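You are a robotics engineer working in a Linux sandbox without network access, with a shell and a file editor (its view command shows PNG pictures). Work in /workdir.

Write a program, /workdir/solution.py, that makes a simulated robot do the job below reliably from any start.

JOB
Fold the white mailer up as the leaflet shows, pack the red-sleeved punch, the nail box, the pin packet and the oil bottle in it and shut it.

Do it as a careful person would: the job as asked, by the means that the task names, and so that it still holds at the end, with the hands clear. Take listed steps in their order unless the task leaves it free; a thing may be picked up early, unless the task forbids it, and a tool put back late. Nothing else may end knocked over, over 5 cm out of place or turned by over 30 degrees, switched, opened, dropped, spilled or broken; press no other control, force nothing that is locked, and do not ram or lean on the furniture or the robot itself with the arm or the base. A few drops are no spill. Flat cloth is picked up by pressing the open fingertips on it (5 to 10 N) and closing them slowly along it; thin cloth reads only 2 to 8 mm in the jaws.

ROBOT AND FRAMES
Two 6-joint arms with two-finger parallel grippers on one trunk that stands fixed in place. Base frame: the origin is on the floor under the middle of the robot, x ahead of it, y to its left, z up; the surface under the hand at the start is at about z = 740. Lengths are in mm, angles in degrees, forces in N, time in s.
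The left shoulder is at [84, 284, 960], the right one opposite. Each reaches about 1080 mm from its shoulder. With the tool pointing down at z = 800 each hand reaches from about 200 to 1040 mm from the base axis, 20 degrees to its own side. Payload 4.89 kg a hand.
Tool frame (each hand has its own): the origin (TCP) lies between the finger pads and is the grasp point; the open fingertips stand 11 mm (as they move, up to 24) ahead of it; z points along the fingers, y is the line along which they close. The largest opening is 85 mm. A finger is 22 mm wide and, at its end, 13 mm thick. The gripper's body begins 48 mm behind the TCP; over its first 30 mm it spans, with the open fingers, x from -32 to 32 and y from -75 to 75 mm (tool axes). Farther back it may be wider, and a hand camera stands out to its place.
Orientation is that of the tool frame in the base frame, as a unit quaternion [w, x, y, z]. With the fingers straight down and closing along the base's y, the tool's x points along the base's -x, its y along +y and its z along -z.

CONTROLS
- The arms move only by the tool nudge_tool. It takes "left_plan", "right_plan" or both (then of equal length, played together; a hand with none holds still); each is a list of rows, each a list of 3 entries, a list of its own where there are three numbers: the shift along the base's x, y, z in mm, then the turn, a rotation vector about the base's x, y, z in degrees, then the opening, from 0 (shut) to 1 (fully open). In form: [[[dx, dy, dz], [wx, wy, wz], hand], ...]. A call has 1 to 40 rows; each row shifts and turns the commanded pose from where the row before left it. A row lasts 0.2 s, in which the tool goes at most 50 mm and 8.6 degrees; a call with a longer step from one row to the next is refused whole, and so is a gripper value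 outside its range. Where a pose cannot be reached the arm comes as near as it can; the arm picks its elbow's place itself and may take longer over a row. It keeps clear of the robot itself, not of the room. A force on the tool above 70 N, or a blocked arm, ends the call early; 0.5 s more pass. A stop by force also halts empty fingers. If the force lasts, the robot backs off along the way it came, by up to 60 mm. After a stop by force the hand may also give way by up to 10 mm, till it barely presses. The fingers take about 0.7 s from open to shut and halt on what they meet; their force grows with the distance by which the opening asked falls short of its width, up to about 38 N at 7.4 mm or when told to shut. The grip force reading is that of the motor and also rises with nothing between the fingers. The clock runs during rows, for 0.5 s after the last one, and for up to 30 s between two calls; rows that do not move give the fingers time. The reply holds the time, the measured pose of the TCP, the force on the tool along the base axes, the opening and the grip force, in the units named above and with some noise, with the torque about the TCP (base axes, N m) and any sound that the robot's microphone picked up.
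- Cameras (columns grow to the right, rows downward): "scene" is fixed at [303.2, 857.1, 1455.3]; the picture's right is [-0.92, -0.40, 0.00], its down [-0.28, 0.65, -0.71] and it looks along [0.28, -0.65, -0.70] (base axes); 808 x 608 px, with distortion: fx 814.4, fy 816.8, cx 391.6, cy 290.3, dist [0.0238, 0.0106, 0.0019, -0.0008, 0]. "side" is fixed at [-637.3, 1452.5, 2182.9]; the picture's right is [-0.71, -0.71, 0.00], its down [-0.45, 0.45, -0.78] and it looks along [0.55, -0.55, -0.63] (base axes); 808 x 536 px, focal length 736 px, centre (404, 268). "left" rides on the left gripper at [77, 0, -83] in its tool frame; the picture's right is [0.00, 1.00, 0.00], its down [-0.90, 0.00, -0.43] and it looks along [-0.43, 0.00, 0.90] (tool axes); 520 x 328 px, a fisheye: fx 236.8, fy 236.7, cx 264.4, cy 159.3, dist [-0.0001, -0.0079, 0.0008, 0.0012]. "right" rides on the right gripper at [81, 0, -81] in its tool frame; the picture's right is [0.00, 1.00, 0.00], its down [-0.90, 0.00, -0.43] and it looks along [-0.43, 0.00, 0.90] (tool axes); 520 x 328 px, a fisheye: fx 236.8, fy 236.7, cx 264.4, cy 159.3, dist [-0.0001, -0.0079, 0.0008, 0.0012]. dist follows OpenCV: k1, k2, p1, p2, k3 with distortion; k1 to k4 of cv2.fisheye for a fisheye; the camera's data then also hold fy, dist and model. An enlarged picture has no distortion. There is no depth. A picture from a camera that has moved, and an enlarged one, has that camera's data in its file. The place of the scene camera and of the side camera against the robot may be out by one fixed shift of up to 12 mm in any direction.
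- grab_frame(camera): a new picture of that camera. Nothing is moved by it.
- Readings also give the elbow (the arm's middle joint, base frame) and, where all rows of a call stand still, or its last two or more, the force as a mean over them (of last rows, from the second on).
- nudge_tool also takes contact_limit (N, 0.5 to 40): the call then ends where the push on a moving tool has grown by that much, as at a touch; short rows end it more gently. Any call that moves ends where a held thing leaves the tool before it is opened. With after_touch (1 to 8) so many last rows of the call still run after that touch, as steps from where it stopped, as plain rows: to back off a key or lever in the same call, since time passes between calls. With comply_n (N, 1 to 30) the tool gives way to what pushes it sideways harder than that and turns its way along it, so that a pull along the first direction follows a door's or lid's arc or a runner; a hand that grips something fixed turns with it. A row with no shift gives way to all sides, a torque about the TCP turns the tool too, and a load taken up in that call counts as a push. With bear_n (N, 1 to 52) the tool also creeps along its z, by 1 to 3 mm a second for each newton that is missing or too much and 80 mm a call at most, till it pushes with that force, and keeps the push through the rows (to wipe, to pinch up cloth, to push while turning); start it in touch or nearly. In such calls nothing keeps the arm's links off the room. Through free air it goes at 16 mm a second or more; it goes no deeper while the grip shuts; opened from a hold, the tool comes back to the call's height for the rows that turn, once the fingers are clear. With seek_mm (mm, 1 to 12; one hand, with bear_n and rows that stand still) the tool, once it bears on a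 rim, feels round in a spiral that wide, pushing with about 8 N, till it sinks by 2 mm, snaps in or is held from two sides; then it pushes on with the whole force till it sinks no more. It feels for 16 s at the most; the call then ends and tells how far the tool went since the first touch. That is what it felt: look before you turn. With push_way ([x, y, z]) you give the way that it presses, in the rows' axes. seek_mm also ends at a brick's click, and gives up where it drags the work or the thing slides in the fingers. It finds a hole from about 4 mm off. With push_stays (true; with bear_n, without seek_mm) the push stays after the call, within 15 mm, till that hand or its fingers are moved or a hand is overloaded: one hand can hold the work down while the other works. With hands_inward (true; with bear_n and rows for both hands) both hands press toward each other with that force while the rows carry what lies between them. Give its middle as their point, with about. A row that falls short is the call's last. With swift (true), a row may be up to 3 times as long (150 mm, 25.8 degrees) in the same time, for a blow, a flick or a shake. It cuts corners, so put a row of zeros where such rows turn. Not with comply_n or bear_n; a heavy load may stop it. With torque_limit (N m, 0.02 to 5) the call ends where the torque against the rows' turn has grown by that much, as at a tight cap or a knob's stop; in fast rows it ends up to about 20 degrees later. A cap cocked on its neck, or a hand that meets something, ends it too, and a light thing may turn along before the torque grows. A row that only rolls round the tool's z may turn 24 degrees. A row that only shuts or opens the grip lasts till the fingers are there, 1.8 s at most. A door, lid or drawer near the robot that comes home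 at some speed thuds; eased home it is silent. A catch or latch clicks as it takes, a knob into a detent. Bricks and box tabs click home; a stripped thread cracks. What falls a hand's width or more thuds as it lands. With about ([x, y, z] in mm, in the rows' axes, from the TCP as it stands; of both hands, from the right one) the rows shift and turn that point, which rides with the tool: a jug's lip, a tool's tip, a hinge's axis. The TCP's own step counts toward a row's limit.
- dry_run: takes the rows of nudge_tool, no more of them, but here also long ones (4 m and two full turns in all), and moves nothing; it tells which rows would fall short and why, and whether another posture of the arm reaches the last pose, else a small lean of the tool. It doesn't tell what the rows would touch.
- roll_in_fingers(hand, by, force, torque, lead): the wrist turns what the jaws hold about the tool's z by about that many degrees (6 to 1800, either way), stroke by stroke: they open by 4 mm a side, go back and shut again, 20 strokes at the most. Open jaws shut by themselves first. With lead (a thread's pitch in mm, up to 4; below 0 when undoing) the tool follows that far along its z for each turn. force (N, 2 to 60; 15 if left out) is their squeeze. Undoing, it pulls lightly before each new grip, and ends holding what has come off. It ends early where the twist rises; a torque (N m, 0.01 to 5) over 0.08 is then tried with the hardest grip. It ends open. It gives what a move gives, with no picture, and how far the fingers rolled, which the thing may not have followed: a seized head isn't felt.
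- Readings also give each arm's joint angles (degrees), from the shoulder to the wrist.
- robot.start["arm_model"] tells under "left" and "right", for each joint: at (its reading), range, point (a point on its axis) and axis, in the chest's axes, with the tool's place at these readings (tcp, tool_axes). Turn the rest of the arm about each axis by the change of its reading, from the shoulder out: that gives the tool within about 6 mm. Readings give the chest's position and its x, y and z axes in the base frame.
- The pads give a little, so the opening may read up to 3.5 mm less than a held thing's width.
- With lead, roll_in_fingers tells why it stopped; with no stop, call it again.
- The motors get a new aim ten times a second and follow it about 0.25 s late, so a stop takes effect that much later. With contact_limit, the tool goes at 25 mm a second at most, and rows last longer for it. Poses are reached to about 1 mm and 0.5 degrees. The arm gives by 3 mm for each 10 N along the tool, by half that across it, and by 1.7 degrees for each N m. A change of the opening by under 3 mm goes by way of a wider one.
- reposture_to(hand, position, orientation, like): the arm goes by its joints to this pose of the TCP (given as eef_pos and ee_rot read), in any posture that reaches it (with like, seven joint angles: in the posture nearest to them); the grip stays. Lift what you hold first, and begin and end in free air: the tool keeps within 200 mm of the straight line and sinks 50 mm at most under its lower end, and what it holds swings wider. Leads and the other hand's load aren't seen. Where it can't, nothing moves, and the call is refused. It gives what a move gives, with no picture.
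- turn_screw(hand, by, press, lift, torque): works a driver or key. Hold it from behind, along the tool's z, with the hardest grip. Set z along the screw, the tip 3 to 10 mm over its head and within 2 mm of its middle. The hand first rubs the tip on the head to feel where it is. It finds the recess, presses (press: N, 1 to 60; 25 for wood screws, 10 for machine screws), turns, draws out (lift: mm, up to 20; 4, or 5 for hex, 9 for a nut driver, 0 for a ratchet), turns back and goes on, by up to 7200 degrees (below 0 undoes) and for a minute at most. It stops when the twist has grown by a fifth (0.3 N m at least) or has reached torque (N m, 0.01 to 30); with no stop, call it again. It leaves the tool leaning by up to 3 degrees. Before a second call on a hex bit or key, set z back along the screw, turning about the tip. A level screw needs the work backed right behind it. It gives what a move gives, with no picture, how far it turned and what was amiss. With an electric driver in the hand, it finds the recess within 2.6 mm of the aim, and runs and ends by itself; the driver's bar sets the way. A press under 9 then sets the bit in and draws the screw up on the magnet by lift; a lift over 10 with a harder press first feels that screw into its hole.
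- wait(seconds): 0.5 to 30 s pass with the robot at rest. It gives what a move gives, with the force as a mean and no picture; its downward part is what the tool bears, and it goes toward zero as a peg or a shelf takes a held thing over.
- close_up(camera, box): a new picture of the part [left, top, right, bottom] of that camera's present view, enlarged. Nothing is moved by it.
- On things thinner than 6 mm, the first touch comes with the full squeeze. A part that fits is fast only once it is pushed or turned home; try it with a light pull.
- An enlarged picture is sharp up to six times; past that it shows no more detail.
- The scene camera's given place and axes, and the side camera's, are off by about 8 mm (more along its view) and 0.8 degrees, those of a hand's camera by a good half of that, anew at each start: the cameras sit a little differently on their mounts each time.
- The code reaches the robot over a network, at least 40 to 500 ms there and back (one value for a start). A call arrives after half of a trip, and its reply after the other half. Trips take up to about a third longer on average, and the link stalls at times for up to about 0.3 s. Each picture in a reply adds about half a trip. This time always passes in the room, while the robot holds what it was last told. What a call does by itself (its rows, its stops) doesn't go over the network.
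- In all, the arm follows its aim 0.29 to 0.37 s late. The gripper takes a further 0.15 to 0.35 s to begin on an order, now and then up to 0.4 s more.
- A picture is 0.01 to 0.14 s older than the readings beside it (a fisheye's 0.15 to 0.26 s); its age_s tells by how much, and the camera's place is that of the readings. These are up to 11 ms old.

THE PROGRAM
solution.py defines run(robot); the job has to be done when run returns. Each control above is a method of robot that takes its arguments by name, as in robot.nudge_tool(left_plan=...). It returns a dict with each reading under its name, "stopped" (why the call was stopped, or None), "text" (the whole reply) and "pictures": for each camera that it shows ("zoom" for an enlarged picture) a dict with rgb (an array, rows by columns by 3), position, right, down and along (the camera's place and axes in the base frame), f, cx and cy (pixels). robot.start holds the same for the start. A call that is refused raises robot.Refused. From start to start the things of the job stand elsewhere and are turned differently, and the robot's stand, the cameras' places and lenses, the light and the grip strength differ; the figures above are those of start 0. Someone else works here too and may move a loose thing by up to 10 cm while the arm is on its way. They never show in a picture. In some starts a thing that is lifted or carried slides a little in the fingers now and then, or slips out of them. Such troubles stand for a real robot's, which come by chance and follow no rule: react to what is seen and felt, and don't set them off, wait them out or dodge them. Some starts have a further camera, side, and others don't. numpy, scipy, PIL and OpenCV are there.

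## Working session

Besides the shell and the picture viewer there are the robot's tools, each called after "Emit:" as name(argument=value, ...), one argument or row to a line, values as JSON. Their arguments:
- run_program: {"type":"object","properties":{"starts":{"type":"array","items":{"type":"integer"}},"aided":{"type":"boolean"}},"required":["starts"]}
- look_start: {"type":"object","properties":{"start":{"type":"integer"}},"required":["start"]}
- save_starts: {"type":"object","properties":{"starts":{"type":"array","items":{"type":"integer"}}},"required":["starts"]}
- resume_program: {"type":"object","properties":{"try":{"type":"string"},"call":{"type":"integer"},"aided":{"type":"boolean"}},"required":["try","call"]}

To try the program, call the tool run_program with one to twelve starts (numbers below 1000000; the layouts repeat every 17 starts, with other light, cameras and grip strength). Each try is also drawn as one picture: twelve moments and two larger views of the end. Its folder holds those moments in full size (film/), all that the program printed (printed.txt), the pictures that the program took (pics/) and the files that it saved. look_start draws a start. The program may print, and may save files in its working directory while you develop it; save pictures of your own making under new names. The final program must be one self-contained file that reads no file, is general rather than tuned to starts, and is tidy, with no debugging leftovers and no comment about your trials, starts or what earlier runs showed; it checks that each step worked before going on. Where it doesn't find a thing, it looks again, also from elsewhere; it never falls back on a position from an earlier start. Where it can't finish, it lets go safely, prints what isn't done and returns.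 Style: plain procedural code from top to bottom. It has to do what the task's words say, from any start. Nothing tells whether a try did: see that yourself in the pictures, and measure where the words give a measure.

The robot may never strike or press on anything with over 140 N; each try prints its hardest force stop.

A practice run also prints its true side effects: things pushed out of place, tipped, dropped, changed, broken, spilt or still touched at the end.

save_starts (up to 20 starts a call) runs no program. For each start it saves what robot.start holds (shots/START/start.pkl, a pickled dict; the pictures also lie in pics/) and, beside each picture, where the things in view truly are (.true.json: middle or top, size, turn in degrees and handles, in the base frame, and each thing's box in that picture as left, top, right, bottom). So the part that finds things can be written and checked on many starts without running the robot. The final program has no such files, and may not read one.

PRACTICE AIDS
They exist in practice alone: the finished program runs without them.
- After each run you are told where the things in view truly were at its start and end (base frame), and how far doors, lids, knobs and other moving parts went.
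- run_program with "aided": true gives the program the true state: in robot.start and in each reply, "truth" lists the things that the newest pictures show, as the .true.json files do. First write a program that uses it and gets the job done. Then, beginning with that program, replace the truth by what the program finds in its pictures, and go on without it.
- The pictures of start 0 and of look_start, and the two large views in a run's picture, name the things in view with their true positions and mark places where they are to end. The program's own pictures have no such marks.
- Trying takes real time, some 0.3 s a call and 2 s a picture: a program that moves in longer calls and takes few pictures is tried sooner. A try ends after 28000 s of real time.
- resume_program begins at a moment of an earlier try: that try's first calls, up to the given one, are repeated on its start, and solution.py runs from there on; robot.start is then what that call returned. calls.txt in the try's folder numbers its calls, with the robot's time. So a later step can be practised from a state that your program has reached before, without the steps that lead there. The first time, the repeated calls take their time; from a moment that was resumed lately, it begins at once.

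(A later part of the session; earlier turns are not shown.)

```bash
cd /workdir; for s in 10 27 15 32; do echo == $s; grep -v ' R ' runs/085_start$s/log.txt | cut -c1-220 | head -60; done
```

```text
== 10
0 0s find at 648,-18 -44.3 err 0.5,-2.8,7.5 -0.3  [0.99 2.5]
0 0s leaflet 741,179 -2.3 pinched 35 true 744,171 -1.0
6 26s    * strip_blank:1515 row 7 (left hand): the force on the tool changed by as much as was as
42 103s find at 713,42 -15.4 err -3.6,-2.1,7.0 -0.4 ro=0/22 [0.94 2.8]
42 103s leaflet 675,302 -9.0 pinched 0 true 678,285 -6.0
69 163s calibrate at 717,43 -15.2 err 0.1,-0.2,0.5 -0.2 rfe=0/21 ro=0/24 [0.91 0.5] [0.91 0.5] [0.91 0.5] [0.91 0.5] [0.91 0.5]
75 172s things punch 471,-312 m2.2 h32 err -2.2,1.0 0 | nail box 463,290 m1.6 h22 err -0.6,0.1 2 | pin packet 527,396 m2.7 h18 err 1.1,0.9 -179 | oil bottle 635,337 m3.1 h18 err 0.1,-1.2 -2
81 195s    * move_blank:1454 row 15 (left hand): the held thing left the tool; the commanded pose 
81 195s PRINT slide_blank_off: the left hand lost its hold
86 203s find at 703,18 -15.2 err -1.2,-0.7,1.1 -0.2 rfe=0/21 ro=0/22 [0.94 0.7]
86 203s leaflet 672,299 -9.0 pinched 0 true 675,290 -8.0
113 261s calibrate at 704,18 -15.1 err 0.3,-0.2,0.5 -0.1 rfe=0/21 ro=0/22 [0.88 0.5] [0.89 0.5] [0.88 0.5] [0.88 0.5] [0.89 0.5]
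119 270s things punch 472,-312 m2.6 h32 err -1.6,0.6 -1 | nail box 465,291 m1.9 h22 err -0.7,-2.1 2 | pin packet 528,396 m2.7 h18 err 0.5,1.0 -179 | oil bottle 635,338 m3.3 h18 err 0.0,-0.3 3
129 302s find at 649,-77 -15.2 err -0.7,0.7,0.8 -0.2 rfe=0/21 ro=0/21 [0.94 0.7]
129 302s leaflet 672,287 -8.2 pinched 0 true 675,290 -8.0
156 361s calibrate at 651,-78 -15.1 err 0.5,0.2,0.5 -0.1 rfe=0/21 ro=0/21 [0.91 0.5] [0.91 0.5] [0.91 0.5] [0.92 0.5] [0.91 0.5]
162 370s things punch 469,-312 m2.1 h32 err -3.9,1.4 0 | nail box 463,293 m1.8 h22 err 1.5,-0.7 2 | pin packet 528,398 m2.4 h18 err -0.3,-0.8 -179 | oil bottle 635,338 m4.7 h18 err -0.4,-0.0 3
162 370s place 530,30
162 370s place 520,130
162 370s place 590,30
162 370s shift pin packet 580,435 120
164 384s   spot pin packet 529,396 m2.1 h18 err -1.0,1.0 -180
171 401s shift nail box 430,375 60
173 406s   spot nail box 464,290 m2.0 h22 err -1.4,-0.7 1
183 429s look at 650,-78 -15.0 err 0.1,0.5,0.0 -0.0 rfe=3/21 ro=2/21 [0.93 0.7]
194 465s look at 529,30 -90.1 err -0.9,-0.1,-0.0 -0.1 rfe=6/21 ro=7/20 [0.90 0.7]
212 526s look at 527,33 -89.7 err -0.3,1.0,-0.4 0.3 fr=31/28 ba=29/29 [0.99 0.7]
226 592s look at 529,34 -89.2 err -0.6,-0.3,-0.6 -0.2 fr=87/85 ba=84/83 lfe=0/-8 rfe=10/-2 ro=3/10 [0.91 0.6]
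238 646s look at 530,34 -88.8 err -1.1,-0.6,-0.5 0.2 lfe=0/-8 rfe=72/67 rbe=77/70 [0.90 0.7]
250 699s look at 534,33 -88.6 err 0.2,-0.8,-0.6 0.4 lfe=72/74 lbe=75/69 rbe=77/70 [0.95 0.7]
265 744s look at 535,34 -88.4 err -0.6,0.6,-0.6 -0.4 ba=77/76 lo=42/43 lt=5/1 rbe=77/70 [0.95 0.7]
276 775s look at 518,130 -89.8 err -1.1,0.1,-0.7 0.2 rbe=77/70 [0.84 0.7]
280 797s    * bear:262 row 3 (left hand): the held thing left the tool; the commanded pose i
292 831s look at 517,143 -90.0 err -1.0,0.3,-0.7 -0.0 ba=77/76 rfe=86/68 rbe=80/70 ro=1/-0 rt=53/1 ri=1/52 [0.90 0.7]
307 878s look at 517,144 -90.1 err -0.7,0.8,-0.7 -0.1 ba=77/75 rfe=86/71 rbe=80/70 ro=4/7 rt=59/1 ri=1/57 [0.90 0.7]
322 929s look at 515,144 -90.1 err -0.0,0.4,-0.8 -0.1 ba=77/75 rfe=86/71 rbe=80/70 ro=3/6 rt=60/1 ri=1/59 [0.93 0.7]
337 977s look at 514,145 -90.1 err -0.7,-1.2,-0.8 -0.1 ba=77/75 rfe=86/71 rbe=80/71 ro=2/6 rt=62/1 ri=2/61 [0.95 0.7]
338 977s PRINT Stopped because not folded far enough: right outer. Not done: folding the mailer, packing the punch, packing the nail box, packing the pin packet, packing the oil bottle, shutting the lid.
== 27
0 0s find at 646,-13 -44.5 err -5.3,-0.6,3.0 -0.5  [0.99 2.6]
3 9s leaflet 741,188 -1.5 pinched 35 true 744,171 -1.0
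9 28s    * strip_blank:1515 row 8 (left hand): the force on the tool changed by as much as was as
64 174s find at 717,-28 -12.1 err -6.0,-0.1,5.6 -0.1 ro=0/30 [0.95 2.8]
64 174s leaflet 678,269 -3.0 pinched 0 true 682,269 -3.0
82 213s calibrate at 722,-29 -12.0 err -0.8,-0.2,0.2 -0.0 ro=0/30 [0.94 0.5] [0.94 0.5] [0.94 0.5]
88 221s things punch 471,-311 m2.6 h32 err -2.0,1.9 1 | nail box 465,290 m2.2 h22 err -1.6,-1.7 1 | pin packet 527,397 m2.9 h18 err 1.3,-0.0 -179 | oil bottle 635,338 m3.8 h18 err 0.1,-0.3 4
98 252s find at 615,-56 -12.1 err -2.6,-0.9,1.0 -0.1 ro=0/27 [0.97 0.7]
98 252s leaflet 678,263 -3.0 pinched 0 true 682,269 -3.0
116 289s calibrate at 617,-56 -11.9 err -0.9,-0.4,0.2 0.1 ro=0/27 [0.93 0.5] [0.93 0.5] [0.93 0.5]
122 297s things punch 469,-309 m2.5 h32 err -3.7,4.0 -180 | nail box 463,290 m2.0 h22 err -0.9,0.2 2 | pin packet 527,395 m2.9 h18 err 1.0,2.4 -178 | oil bottle 634,337 m4.1 h18 err -0.5,-1.5 -2
122 297s place 520,0
122 297s place 510,130
122 297s place 590,30
122 297s shift pin packet 565,435 120
124 308s   spot pin packet 528,396 m2.3 h18 err 0.2,1.0 -180
131 323s shift nail box 415,360 150
133 328s   spot nail box 463,290 m2.1 h22 err -1.2,-0.0 1
143 346s look at 617,-56 -11.9 err -1.0,-0.1,-0.1 0.1 ro=1/27 [0.96 0.7]
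154 381s look at 520,-1 -89.9 err 0.0,0.8,0.1 0.1 ro=2/26 [0.94 0.7]
172 444s look at 522,4 -89.9 err -0.4,-0.9,-0.8 0.1 fr=32/30 ba=29/28 ro=9/23 [0.91 0.7]
186 508s look at 526,5 -90.0 err -1.1,1.7,-0.5 0.0 fr=87/83 ba=84/82 lbe=-0/-8 ro=4/23 [0.79 0.7]
189 518s    * hold_front_wall:888 row 9 (left hand): the held thing left the tool; the commanded pose i
202 564s look at 527,4 -89.9 err 0.7,-0.9,-0.9 0.1 rfe=72/77 rbe=76/73 rw=2/67 [0.72 0.7] [0.85 0.5]
214 618s look at 529,4 -90.3 err 1.2,-0.5,-0.5 -0.3 lfe=72/70 lbe=79/69 rw=3/67 [0.79 0.7]
232 668s look at 527,4 -90.5 err 0.9,-1.4,-1.1 0.5 ba=77/76 lo=43/43 lt=4/1 rw=4/67 [0.76 0.7] [0.82 0.5]
243 698s look at 508,131 -90.0 err 0.2,-1.5,-1.0 0.0 rw=4/67 [0.80 0.7]
261 748s look at 508,130 -90.3 err 0.8,-1.3,-1.0 -0.3 ba=75/74 rbe=81/73 rw=5/67 ro=44/44 rt=2/1 [0.76 0.7] [0.83 0.5]
263 758s    * feel_along:256 row 2 (right hand): the force on the tool changed by as much as was a
263 758s PRINT roll_side: the right hand met something in its way
268 766s look at 508,131 -90.4 err -0.3,-0.6,-1.0 -0.4 ba=74/73 lo=43/42 lt=1/1 li=2/1 rw=5/66 [0.81 0.7]
270 775s    * feel_along:256 row 2 (right hand): the force on the tool changed by as much as was a
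270 775s PRINT roll_side: the right hand met something in its way
275 781s look at 510,130 -89.9 err 1.3,0.3,-1.0 0.1 ba=75/73 lo=42/42 lt=1/1 li=5/1 rw=5/66 [0.83 0.7]
283 814s PRINT roll_side: the finger slipped off the inner wall
292 832s look at 507,129 -89.6 err 0.2,-1.3,-1.0 0.4 ba=75/65 lbe=84/102 lo=52/52 lt=21/22 li=6/1 rw=6/67 [0.62 0.7] [0.88 0.5]
303 883s    * roll_side:1003 row 5 (left hand): the held thing left the tool; the commanded pose i
304 885s    * roll_side:1003 row 2 (left hand): the held thing left the tool; the commanded pose i
305 941s PRINT roll_side: the left hand missed the double wall
311 956s look at 511,133 -90.6 err -1.1,-0.0,-0.8 0.4 ba=77/61 li=17/43 lbe=89/81 lo=61/60 lt=85/27 li=89/31 rw=5/67 [0.84 0.7]
312 956s PRINT Stopped because not folded far enough: left outer. Not done: folding the mailer, packing the punch, packing the nail box, packing the pin packet, packing the oil bottle, shutting the lid.
== 15
0 0s find at 676,-46 -116.2 err 1.5,4.1,-1.2 -0.2  [0.98 2.4]
0 0s leaflet 771,116 0.8 pinched 60 true 768,122 1.0
6 23s    * strip_blank:1515 row 5 (left hand): the force on the tool changed by as much as was as
72 198s find at 711,-15 -90.7 err 4.9,1.1,1.9 0.3  [0.94 2.8]
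72 198s leaflet 693,209 -6.0 pinched 10 true 693,223 -7.0
78 223s    * strip_blank:1515 row 7 (left hand): the force on the tool changed by as much as was as
99 262s find at 699,-18 -77.4 err 4.6,-1.1,3.5 -0.4  [0.93 2.8]
99 262s leaflet 627,239 -9.7 pinched 0 true 630,253 -10.0
108 280s calibrate at 699,-13 -77.4 err 0.1,0.1,0.2 -0.4  [0.97 0.4]
114 288s   spot oil bottle NONE
117 292s   spot oil bottle NONE
120 296s   spot oil bottle NONE
123 300s   spot oil bottle NONE
127 304s PRINT Stopped because the oil bottle was not found. Not done: folding the mailer, packing the punch, packing the nail box, packing the pin packet, packing the oil bottle, shutting the lid.
== 32
0 0s find at 669,-44 -116.4 err 2.5,-3.2,2.9 -0.4  [0.99 2.5]
0 0s leaflet 765,122 0.8 pinched 55 true 768,122 1.0
6 27s    * strip_blank:1515 row 8 (left hand): the force on the tool changed by as much as was as
61 178s find at 703,-4 -89.5 err 0.6,-4.7,4.6 0.5  [0.97 2.8]
61 178s leaflet 681,236 -8.2 pinched 0 true 689,228 -7.0
70 200s calibrate at 709,-3 -89.4 err 0.3,0.6,0.2 0.6  [0.99 0.4]
76 210s things punch 787,-334 m2.4 h32 err -4.5,-3.8 0 | nail box 454,121 m1.5 h22 err -0.1,1.9 -180 | pin packet 487,50 m2.8 h18 err 0.9,-0.9 1 | oil bottle 623,228 m2.6 h18 err -0.8,-1.7 1
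86 244s find at 632,-77 -89.3 err -0.8,-0.8,2.3 -0.3  [0.99 0.7]
86 244s leaflet 612,152 -8.2 pinched 10 true 609,155 -9.0
91 267s    * strip_blank:1513 row 2 (left hand): the force on the tool changed by as much as was as
93 270s    * strip_blank:1513 row 1 (left hand): the force on the tool changed by as much as was as
96 277s    * strip_blank:1515 row 6 (left hand): the force on the tool changed by as much as was as
123 322s find at 577,-56 -86.5 err 0.4,-0.8,10.0 0.5  [0.99 0.7]
123 322s leaflet 627,152 0.0 pinched 0 true 544,181 -13.0
132 344s calibrate at 578,-56 -86.6 err 0.4,-0.0,0.7 0.4  [0.99 0.4]
138 352s   spot pin packet NONE
141 357s   spot oil bottle NONE
144 360s   spot oil bottle NONE
147 365s   spot oil bottle NONE
150 370s   spot oil bottle NONE
154 374s PRINT Stopped because the oil bottle was not found. Not done: folding the mailer, packing the punch, packing the nail box, packing the pin packet, packing the oil bottle, shutting the lid.
```

View /workdir/runs/085_start10/film.png

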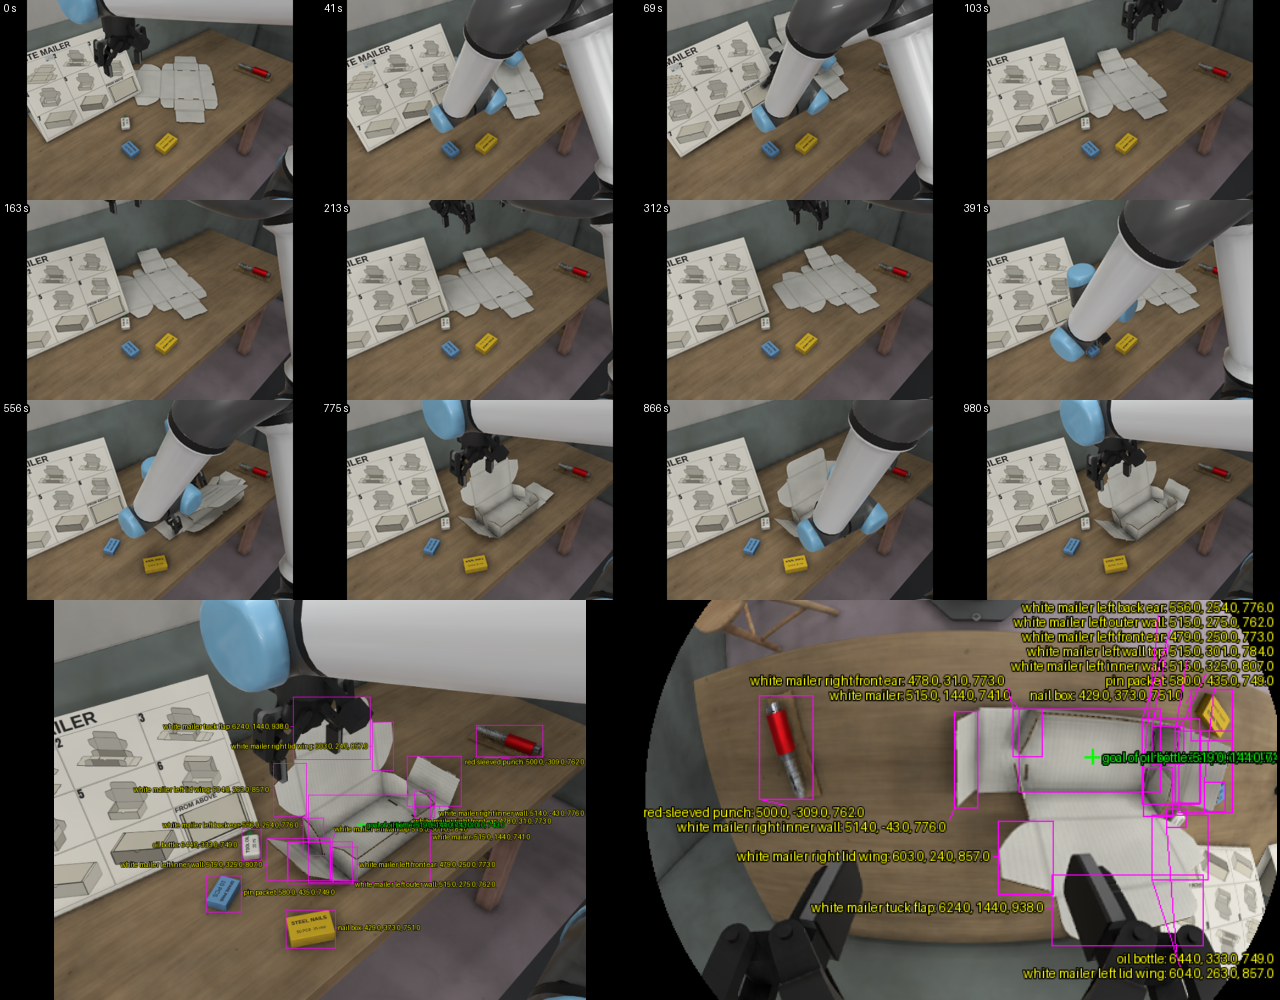

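```bash
cd /workdir; ls e tools; ls runs | tail -40
```

```text
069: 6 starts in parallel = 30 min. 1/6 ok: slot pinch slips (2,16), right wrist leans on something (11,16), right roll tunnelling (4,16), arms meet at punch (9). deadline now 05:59
069: room WALL ~10 mm behind table back edge (x=926 in layout 16); front-wall lay-down needs hand pitch ~4 deg (pinch pops out)
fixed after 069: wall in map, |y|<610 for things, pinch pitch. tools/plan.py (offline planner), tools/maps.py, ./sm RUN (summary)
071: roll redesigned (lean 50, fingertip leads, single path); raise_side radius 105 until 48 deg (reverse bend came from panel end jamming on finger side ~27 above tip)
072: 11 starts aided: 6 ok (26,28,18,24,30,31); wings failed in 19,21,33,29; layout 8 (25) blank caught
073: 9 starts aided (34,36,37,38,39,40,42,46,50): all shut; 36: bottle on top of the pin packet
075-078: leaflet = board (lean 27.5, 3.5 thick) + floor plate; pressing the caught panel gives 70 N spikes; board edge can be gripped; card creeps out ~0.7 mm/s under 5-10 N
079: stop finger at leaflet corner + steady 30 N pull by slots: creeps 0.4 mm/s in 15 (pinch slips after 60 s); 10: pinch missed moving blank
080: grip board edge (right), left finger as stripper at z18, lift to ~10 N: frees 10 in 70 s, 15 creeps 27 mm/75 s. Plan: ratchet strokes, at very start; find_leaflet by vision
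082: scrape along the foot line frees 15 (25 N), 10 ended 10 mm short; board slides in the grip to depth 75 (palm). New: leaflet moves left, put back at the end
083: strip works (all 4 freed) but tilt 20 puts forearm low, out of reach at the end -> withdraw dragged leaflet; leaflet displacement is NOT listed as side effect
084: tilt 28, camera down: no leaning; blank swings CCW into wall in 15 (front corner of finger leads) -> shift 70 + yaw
e:
e1.py
e2.py
e3.py
e4.py
e5.py
e6.py
e7.py
f1.py
f1_038.py
f2.py
f2_046.py
f3.py
f3_046.py
leaf.py
leaf2.py
leaf3.py
opt.py
r1.py
r2.py
s1.py

tools:
LEAF.pkl
cam.py
env.py
ev.py
evall.py
kin.py
leaf.py
leafgeo.py
leafgeo2.py
leafstart.py
maps.py
mock.py
mock2.py
plan.py
res.py
sheet.py
st.pkl
sub.py
t1.py
t2.py
t3.py
t4.py
t5.py
top.py
vt.py
072_start31
072_start33
073_start34
073_start36
073_start37
073_start38
073_start39
073_start40
073_start42
073_start46
073_start50
074_start15
075_start10
075_start15
076_start10
076_start15
077_start15
078_start15
079_start10
079_start15
080_start10
080_start15
082_start10
082_start15
083_start10
083_start15
083_start27
083_start32
084_start10
084_start15
084_start18
084_start24
084_start27
084_start32
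085_start10
085_start15
085_start20
085_start22
085_start27
085_start32
```

```bash
cd /workdir; grep ' R ' runs/085_start10/log.txt | cut -c1-200 | head -50; echo; grep ' R ' runs/085_start32/log.txt | cut -c1-200 | awk 'NR%2==0' | head -36
```

```text
1 10s R 775,110,815 0,0,0 64.8 L 610,308,907 -0,-0,-1 M 658,-4,744 -42.0 lid:778,127,745
2 16s R 783,222,817 -1,-1,1 3.8 L 610,308,907 -0,0,-0 M 663,0,745 -41.0 left:507,136,742 lid:779,134,746 leaf:844,400,873
3 19s R 718,218,842 -0,0,-0 3.3 L 610,308,907 0,0,1 M 593,-2,773 -43.0 lid:713,128,782 leaf:789,397,889
4 21s R 718,219,842 -1,-0,-2 3.3 L 647,287,811 0,-0,-0 M 597,-4,773 -42.0 lid:715,129,782 leaf:789,397,889
5 23s R 718,219,842 -0,-1,-3 3.3 L 664,279,770 -0,1,1 M 605,-6,774 -40.0 lid:718,130,783 leaf:789,397,889
6 26s R 719,219,842 2,-0,-0 3.3 L 673,277,771 -2,1,-2 M 611,-8,775 -39.0 lid:722,130,783 leaf:790,397,890
7 27s R 718,221,841 2,2,-0 3.3 L 670,269,770 -2,0,-0 M 616,-10,775 -38.0 lid:723,132,783 leaf:789,398,889
8 29s R 718,221,841 0,0,-2 3.3 L 670,265,771 -1,-0,-0 M 621,-11,776 -36.0 lid:725,132,783 leaf:789,398,889
9 30s R 718,220,842 2,0,-3 3.3 L 670,259,770 -0,-0,-1 M 626,-14,778 -35.0 lid:727,132,785 leaf:788,398,889
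10 32s R 718,220,842 0,-1,-3 3.3 L 669,252,770 -2,0,-0 M 631,-15,778 -34.0 lid:729,133,785 leaf:788,398,889
11 33s R 717,220,842 -1,0,-4 3.3 L 668,248,772 -1,-0,-1 M 634,-16,779 -33.0 lid:729,133,786 leaf:788,398,889
12 35s R 718,218,841 -2,-4,-5 3.0 L 667,242,772 -1,3,3 M 640,-19,780 -32.0 lid:732,133,787 leaf:787,398,889
13 36s R 718,216,842 -0,-8,-3 2.9 L 666,238,772 0,9,3 M 646,-23,781 -30.0 lid:734,131,788 leaf:786,396,890
14 38s R 719,221,843 1,-12,1 2.5 L 666,238,772 2,12,0 M 651,-22,784 -29.0 lid:736,133,790 leaf:786,398,890
15 39s R 719,223,843 -3,-10,-6 3.0 L 668,237,772 0,11,4 M 659,-24,786 -28.0 lid:740,134,791 leaf:786,399,890
16 41s R 721,226,843 2,-11,-0 3.0 L 666,236,772 2,12,1 M 664,-25,784 -26.0 lid:741,134,790 leaf:786,399,889
17 44s R 720,230,842 0,-10,-2 3.0 L 666,235,773 -0,11,5 M 674,-27,786 -24.0 lid:744,136,790 leaf:785,399,889
18 46s R 722,234,844 1,-16,6 3.0 L 667,234,773 3,13,-3 M 684,-26,789 -22.0 lid:749,139,793 leaf:786,402,890
19 49s R 724,235,845 1,-12,-4 3.0 L 664,232,771 -2,15,4 M 708,-25,796 -16.0 lid:757,145,798 leaf:786,405,891
20 52s R 723,240,846 3,-15,9 3.7 L 664,232,769 1,12,-6 M 720,-23,804 -13.0 lid:760,150,803 leaf:787,409,892
21 56s R 724,242,846 1,-12,2 3.7 L 665,231,770 0,12,-3 M 727,-21,810 -11.0 lid:762,153,808 leaf:788,413,892
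22 59s R 724,246,845 1,-15,8 3.3 L 665,230,769 -2,14,-3 M 738,-20,814 -9.0 lid:766,156,813 leaf:788,417,894
23 62s R 724,250,846 3,-12,9 3.7 L 664,229,769 -2,10,-6 M 750,-16,822 -6.0 lid:769,161,821 leaf:787,422,895
24 64s R 724,253,846 2,-12,-3 3.7 L 664,229,768 -5,13,1 M 754,-14,823 -5.0 left:562,4,752 lid:771,163,823 leaf:789,425,896
25 67s R 724,258,845 5,-13,13 3.8 L 663,228,768 -1,11,-7 M 770,-8,830 -2.0 left:578,-3,754 lid:776,169,827 leaf:789,430,897
26 69s R 727,261,846 2,-15,-1 3.8 L 662,228,768 -4,13,0 M 777,-5,834 0.0 left:586,-4,756 lid:779,173,830 leaf:790,434,898
27 70s R 729,264,846 3,-13,1 4.4 L 663,226,769 -6,13,-0 M 786,-1,836 1.0 left:595,-5,758 lid:784,176,830 leaf:790,438,898
28 74s R 728,268,847 3,-11,3 5.1 L 662,224,769 -5,12,-2 M 794,4,842 3.0 left:604,-7,762 lid:787,181,834 leaf:787,444,898
29 75s R 728,271,846 5,-15,8 6.1 L 662,223,769 -5,13,-6 M 797,6,844 4.0 left:611,-7,757 lid:788,183,837 leaf:785,448,898
30 78s R 729,276,845 2,-14,9 6.2 L 662,223,769 -4,13,-4 M 798,7,845 4.0 left:612,-6,757 lid:789,183,839 leaf:783,452,900
31 80s R 729,278,845 2,-16,2 6.8 L 662,223,769 -3,16,-3 M 800,8,845 4.0 left:615,-5,757 lid:790,185,841 leaf:783,455,901
32 83s R 730,282,846 3,-14,8 7.6 L 661,223,768 -4,14,-6 M 810,15,853 7.0 left:629,-7,758 lid:792,191,846 leaf:780,461,902
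33 86s R 730,285,845 2,-14,2 8.3 L 661,222,768 -4,15,-3 M 816,19,856 8.0 left:635,-7,761 lid:795,195,847 leaf:779,464,902
34 88s R 734,295,848 3,-21,8 9.2 L 662,226,768 -3,22,-6 M 825,31,862 10.0 left:646,-1,765 lid:799,206,852 leaf:780,475,903
35 91s R 730,305,842 1,1,-2 7.2 L 614,357,908 0,-0,0 M 796,27,830 1.0 lid:795,205,829 leaf:785,483,902
36 93s R 730,305,816 -1,-0,2 6.1 L 615,357,908 -0,0,-0 M 770,22,787 -6.0 lid:789,199,789 leaf:797,478,885
37 97s R 744,188,968 0,-0,0 29.9 L 615,357,908 0,-0,-1 M 720,40,751 -13.0 lid:760,213,751 leaf:795,484,873

2 16s R 804,165,814 2,-0,1 3.3 L 628,263,908 -0,-0,-0 M 674,-37,744 -116.0 left:764,148,744 lid:834,-115,746 leaf:861,339,874
4 22s R 739,161,840 0,-0,-3 3.3 L 671,244,812 -1,-0,0 M 597,-34,758 -120.0 left:700,144,771 lid:750,-123,767 leaf:806,331,899
6 27s R 739,161,840 2,0,-2 3.3 L 694,237,770 -1,0,-0 M 599,-35,759 -120.0 left:701,144,771 lid:752,-123,770 leaf:805,333,898
8 30s R 737,161,841 1,-1,-1 3.3 L 693,226,772 -1,1,0 M 600,-36,759 -120.0 left:702,143,772 lid:754,-124,770 leaf:805,333,898
10 33s R 740,161,842 -0,-0,-4 3.3 L 693,212,771 -0,0,1 M 602,-36,759 -119.0 left:703,143,772 lid:756,-123,770 leaf:806,334,896
12 36s R 740,161,842 0,-0,-2 3.3 L 693,198,772 0,1,-1 M 606,-41,761 -118.0 left:704,140,773 lid:761,-125,773 leaf:803,336,892
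14 39s R 740,160,843 -2,-11,-1 3.3 L 693,197,773 2,11,1 M 614,-44,762 -116.0 left:706,140,774 lid:772,-124,774 leaf:801,338,892
16 44s R 742,164,843 -3,-20,-1 3.3 L 693,198,774 3,18,3 M 623,-46,762 -114.0 left:708,141,775 lid:784,-120,776 leaf:801,341,892
18 51s R 742,167,843 -2,-24,-1 3.3 L 693,198,773 3,22,2 M 636,-48,763 -111.0 left:711,143,775 lid:800,-113,778 leaf:800,345,892
20 57s R 742,169,843 -4,-26,-1 3.3 L 693,198,774 4,24,3 M 650,-51,764 -108.0 left:713,144,776 lid:818,-107,780 leaf:800,348,892
22 64s R 744,175,844 -4,-22,1 3.3 L 692,198,773 4,21,2 M 684,-56,766 -99.0 left:718,147,778 lid:857,-86,785 leaf:799,352,892
24 71s R 743,176,845 -3,-24,2 3.5 L 694,195,773 5,22,1 M 702,-55,767 -95.0 left:722,149,779 lid:877,-74,785 leaf:798,355,892
26 77s R 741,180,846 -6,-25,3 3.5 L 692,195,773 2,24,1 M 704,-55,767 -95.0 left:722,149,781 lid:880,-72,785 leaf:800,357,891
28 84s R 743,182,846 -4,-23,1 3.5 L 692,194,772 4,22,0 M 705,-56,767 -95.0 left:722,149,780 lid:881,-72,786 leaf:799,358,891
30 91s R 743,184,845 -6,-23,3 3.5 L 692,193,773 4,23,-1 M 705,-57,767 -95.0 left:722,148,780 lid:881,-73,788 leaf:799,360,891
32 98s R 743,187,845 -4,-22,2 4.1 L 693,194,772 2,21,1 M 706,-57,767 -94.0 left:723,147,780 lid:881,-73,790 leaf:799,362,891
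34 104s R 745,190,844 -5,-20,1 3.5 L 692,194,772 3,20,0 M 706,-58,767 -94.0 left:723,147,780 lid:881,-73,790 leaf:799,364,891
36 111s R 744,194,845 -3,-21,3 4.1 L 691,192,771 1,21,-1 M 707,-60,768 -94.0 left:723,145,781 lid:882,-75,794 leaf:798,367,891
38 118s R 745,198,845 -2,-22,4 4.1 L 691,190,772 1,20,-2 M 709,-61,770 -94.0 left:724,144,782 lid:883,-76,801 leaf:797,371,892
40 124s R 745,202,845 0,-19,0 4.1 L 692,189,772 -1,18,2 M 710,-62,771 -93.0 left:724,143,782 lid:884,-76,806 leaf:796,377,892
42 131s R 745,208,845 -1,-16,4 4.1 L 691,187,771 0,15,-0 M 714,-65,773 -93.0 left:725,141,784 lid:886,-76,813 leaf:798,382,892
44 137s R 749,214,846 6,-19,6 3.1 L 690,184,769 -7,19,-1 M 731,-65,784 -89.0 left:730,141,789 lid:895,-66,851 leaf:802,387,897
46 144s R 749,218,846 1,-21,11 3.1 L 691,186,770 1,20,-9 M 741,-61,805 -87.0 left:732,145,793 lid:899,-49,885 leaf:802,392,897
48 151s R 748,222,849 5,-17,3 3.1 L 690,183,769 -8,21,3 M 774,-50,830 -79.0 left:736,151,801 lid:910,-9,935 leaf:802,397,899
50 157s R 750,230,847 5,-13,0 3.9 L 689,180,769 -6,13,-2 M 820,-18,861 -67.0 left:742,164,806 lid:923,61,978 leaf:800,406,900
52 162s R 749,241,846 10,0,4 4.3 L 689,175,770 -9,2,-3 M 844,17,886 -60.0 left:747,180,807 lid:927,122,998 leaf:795,417,903
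54 166s R 748,256,842 -2,1,-2 3.2 L 635,306,906 0,0,-0 M 819,9,850 -67.0 left:740,193,802 lid:923,85,968 leaf:807,431,898
56 172s R 766,142,972 -1,-0,-0 30.5 L 635,306,906 0,0,1 M 708,-3,743 -90.0 left:706,203,744 lid:885,-2,756 leaf:810,425,873
88 260s R 658,191,816 -1,1,2 3.2 L 488,269,908 0,0,-1 M 634,-72,745 -89.0 left:632,134,745 lid:811,-70,754 leaf:737,354,874
90 264s R 591,193,841 0,0,-4 3.2 L 525,244,812 0,-0,1 M 554,-69,761 -93.0 left:564,136,774 lid:731,-79,771 leaf:683,354,892
92 268s R 591,193,841 -0,-0,-4 3.2 L 533,270,812 0,0,-0 M 554,-70,761 -93.0 left:564,135,774 lid:731,-79,771 leaf:683,354,891
94 272s R 591,193,841 -0,-1,-3 3.2 L 540,301,812 0,-0,0 M 554,-70,761 -93.0 left:565,135,774 lid:731,-79,771 leaf:682,355,891
96 277s R 591,193,841 0,-1,-3 3.2 L 560,291,771 -0,1,0 M 555,-70,761 -93.0 left:565,135,774 lid:731,-80,773 leaf:683,354,891
98 280s R 591,193,842 0,0,-3 3.2 L 558,280,770 0,-1,-0 M 555,-70,762 -93.0 left:565,135,775 lid:732,-79,772 leaf:683,354,891
100 283s R 591,193,842 1,0,-3 3.2 L 556,268,769 -1,-0,-0 M 556,-70,762 -93.0 left:565,135,775 lid:733,-79,772 leaf:683,355,891
102 286s R 591,193,842 0,-0,-3 3.2 L 553,256,768 0,0,-0 M 556,-70,762 -92.0 left:565,135,775 lid:733,-79,772 leaf:683,355,891
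```

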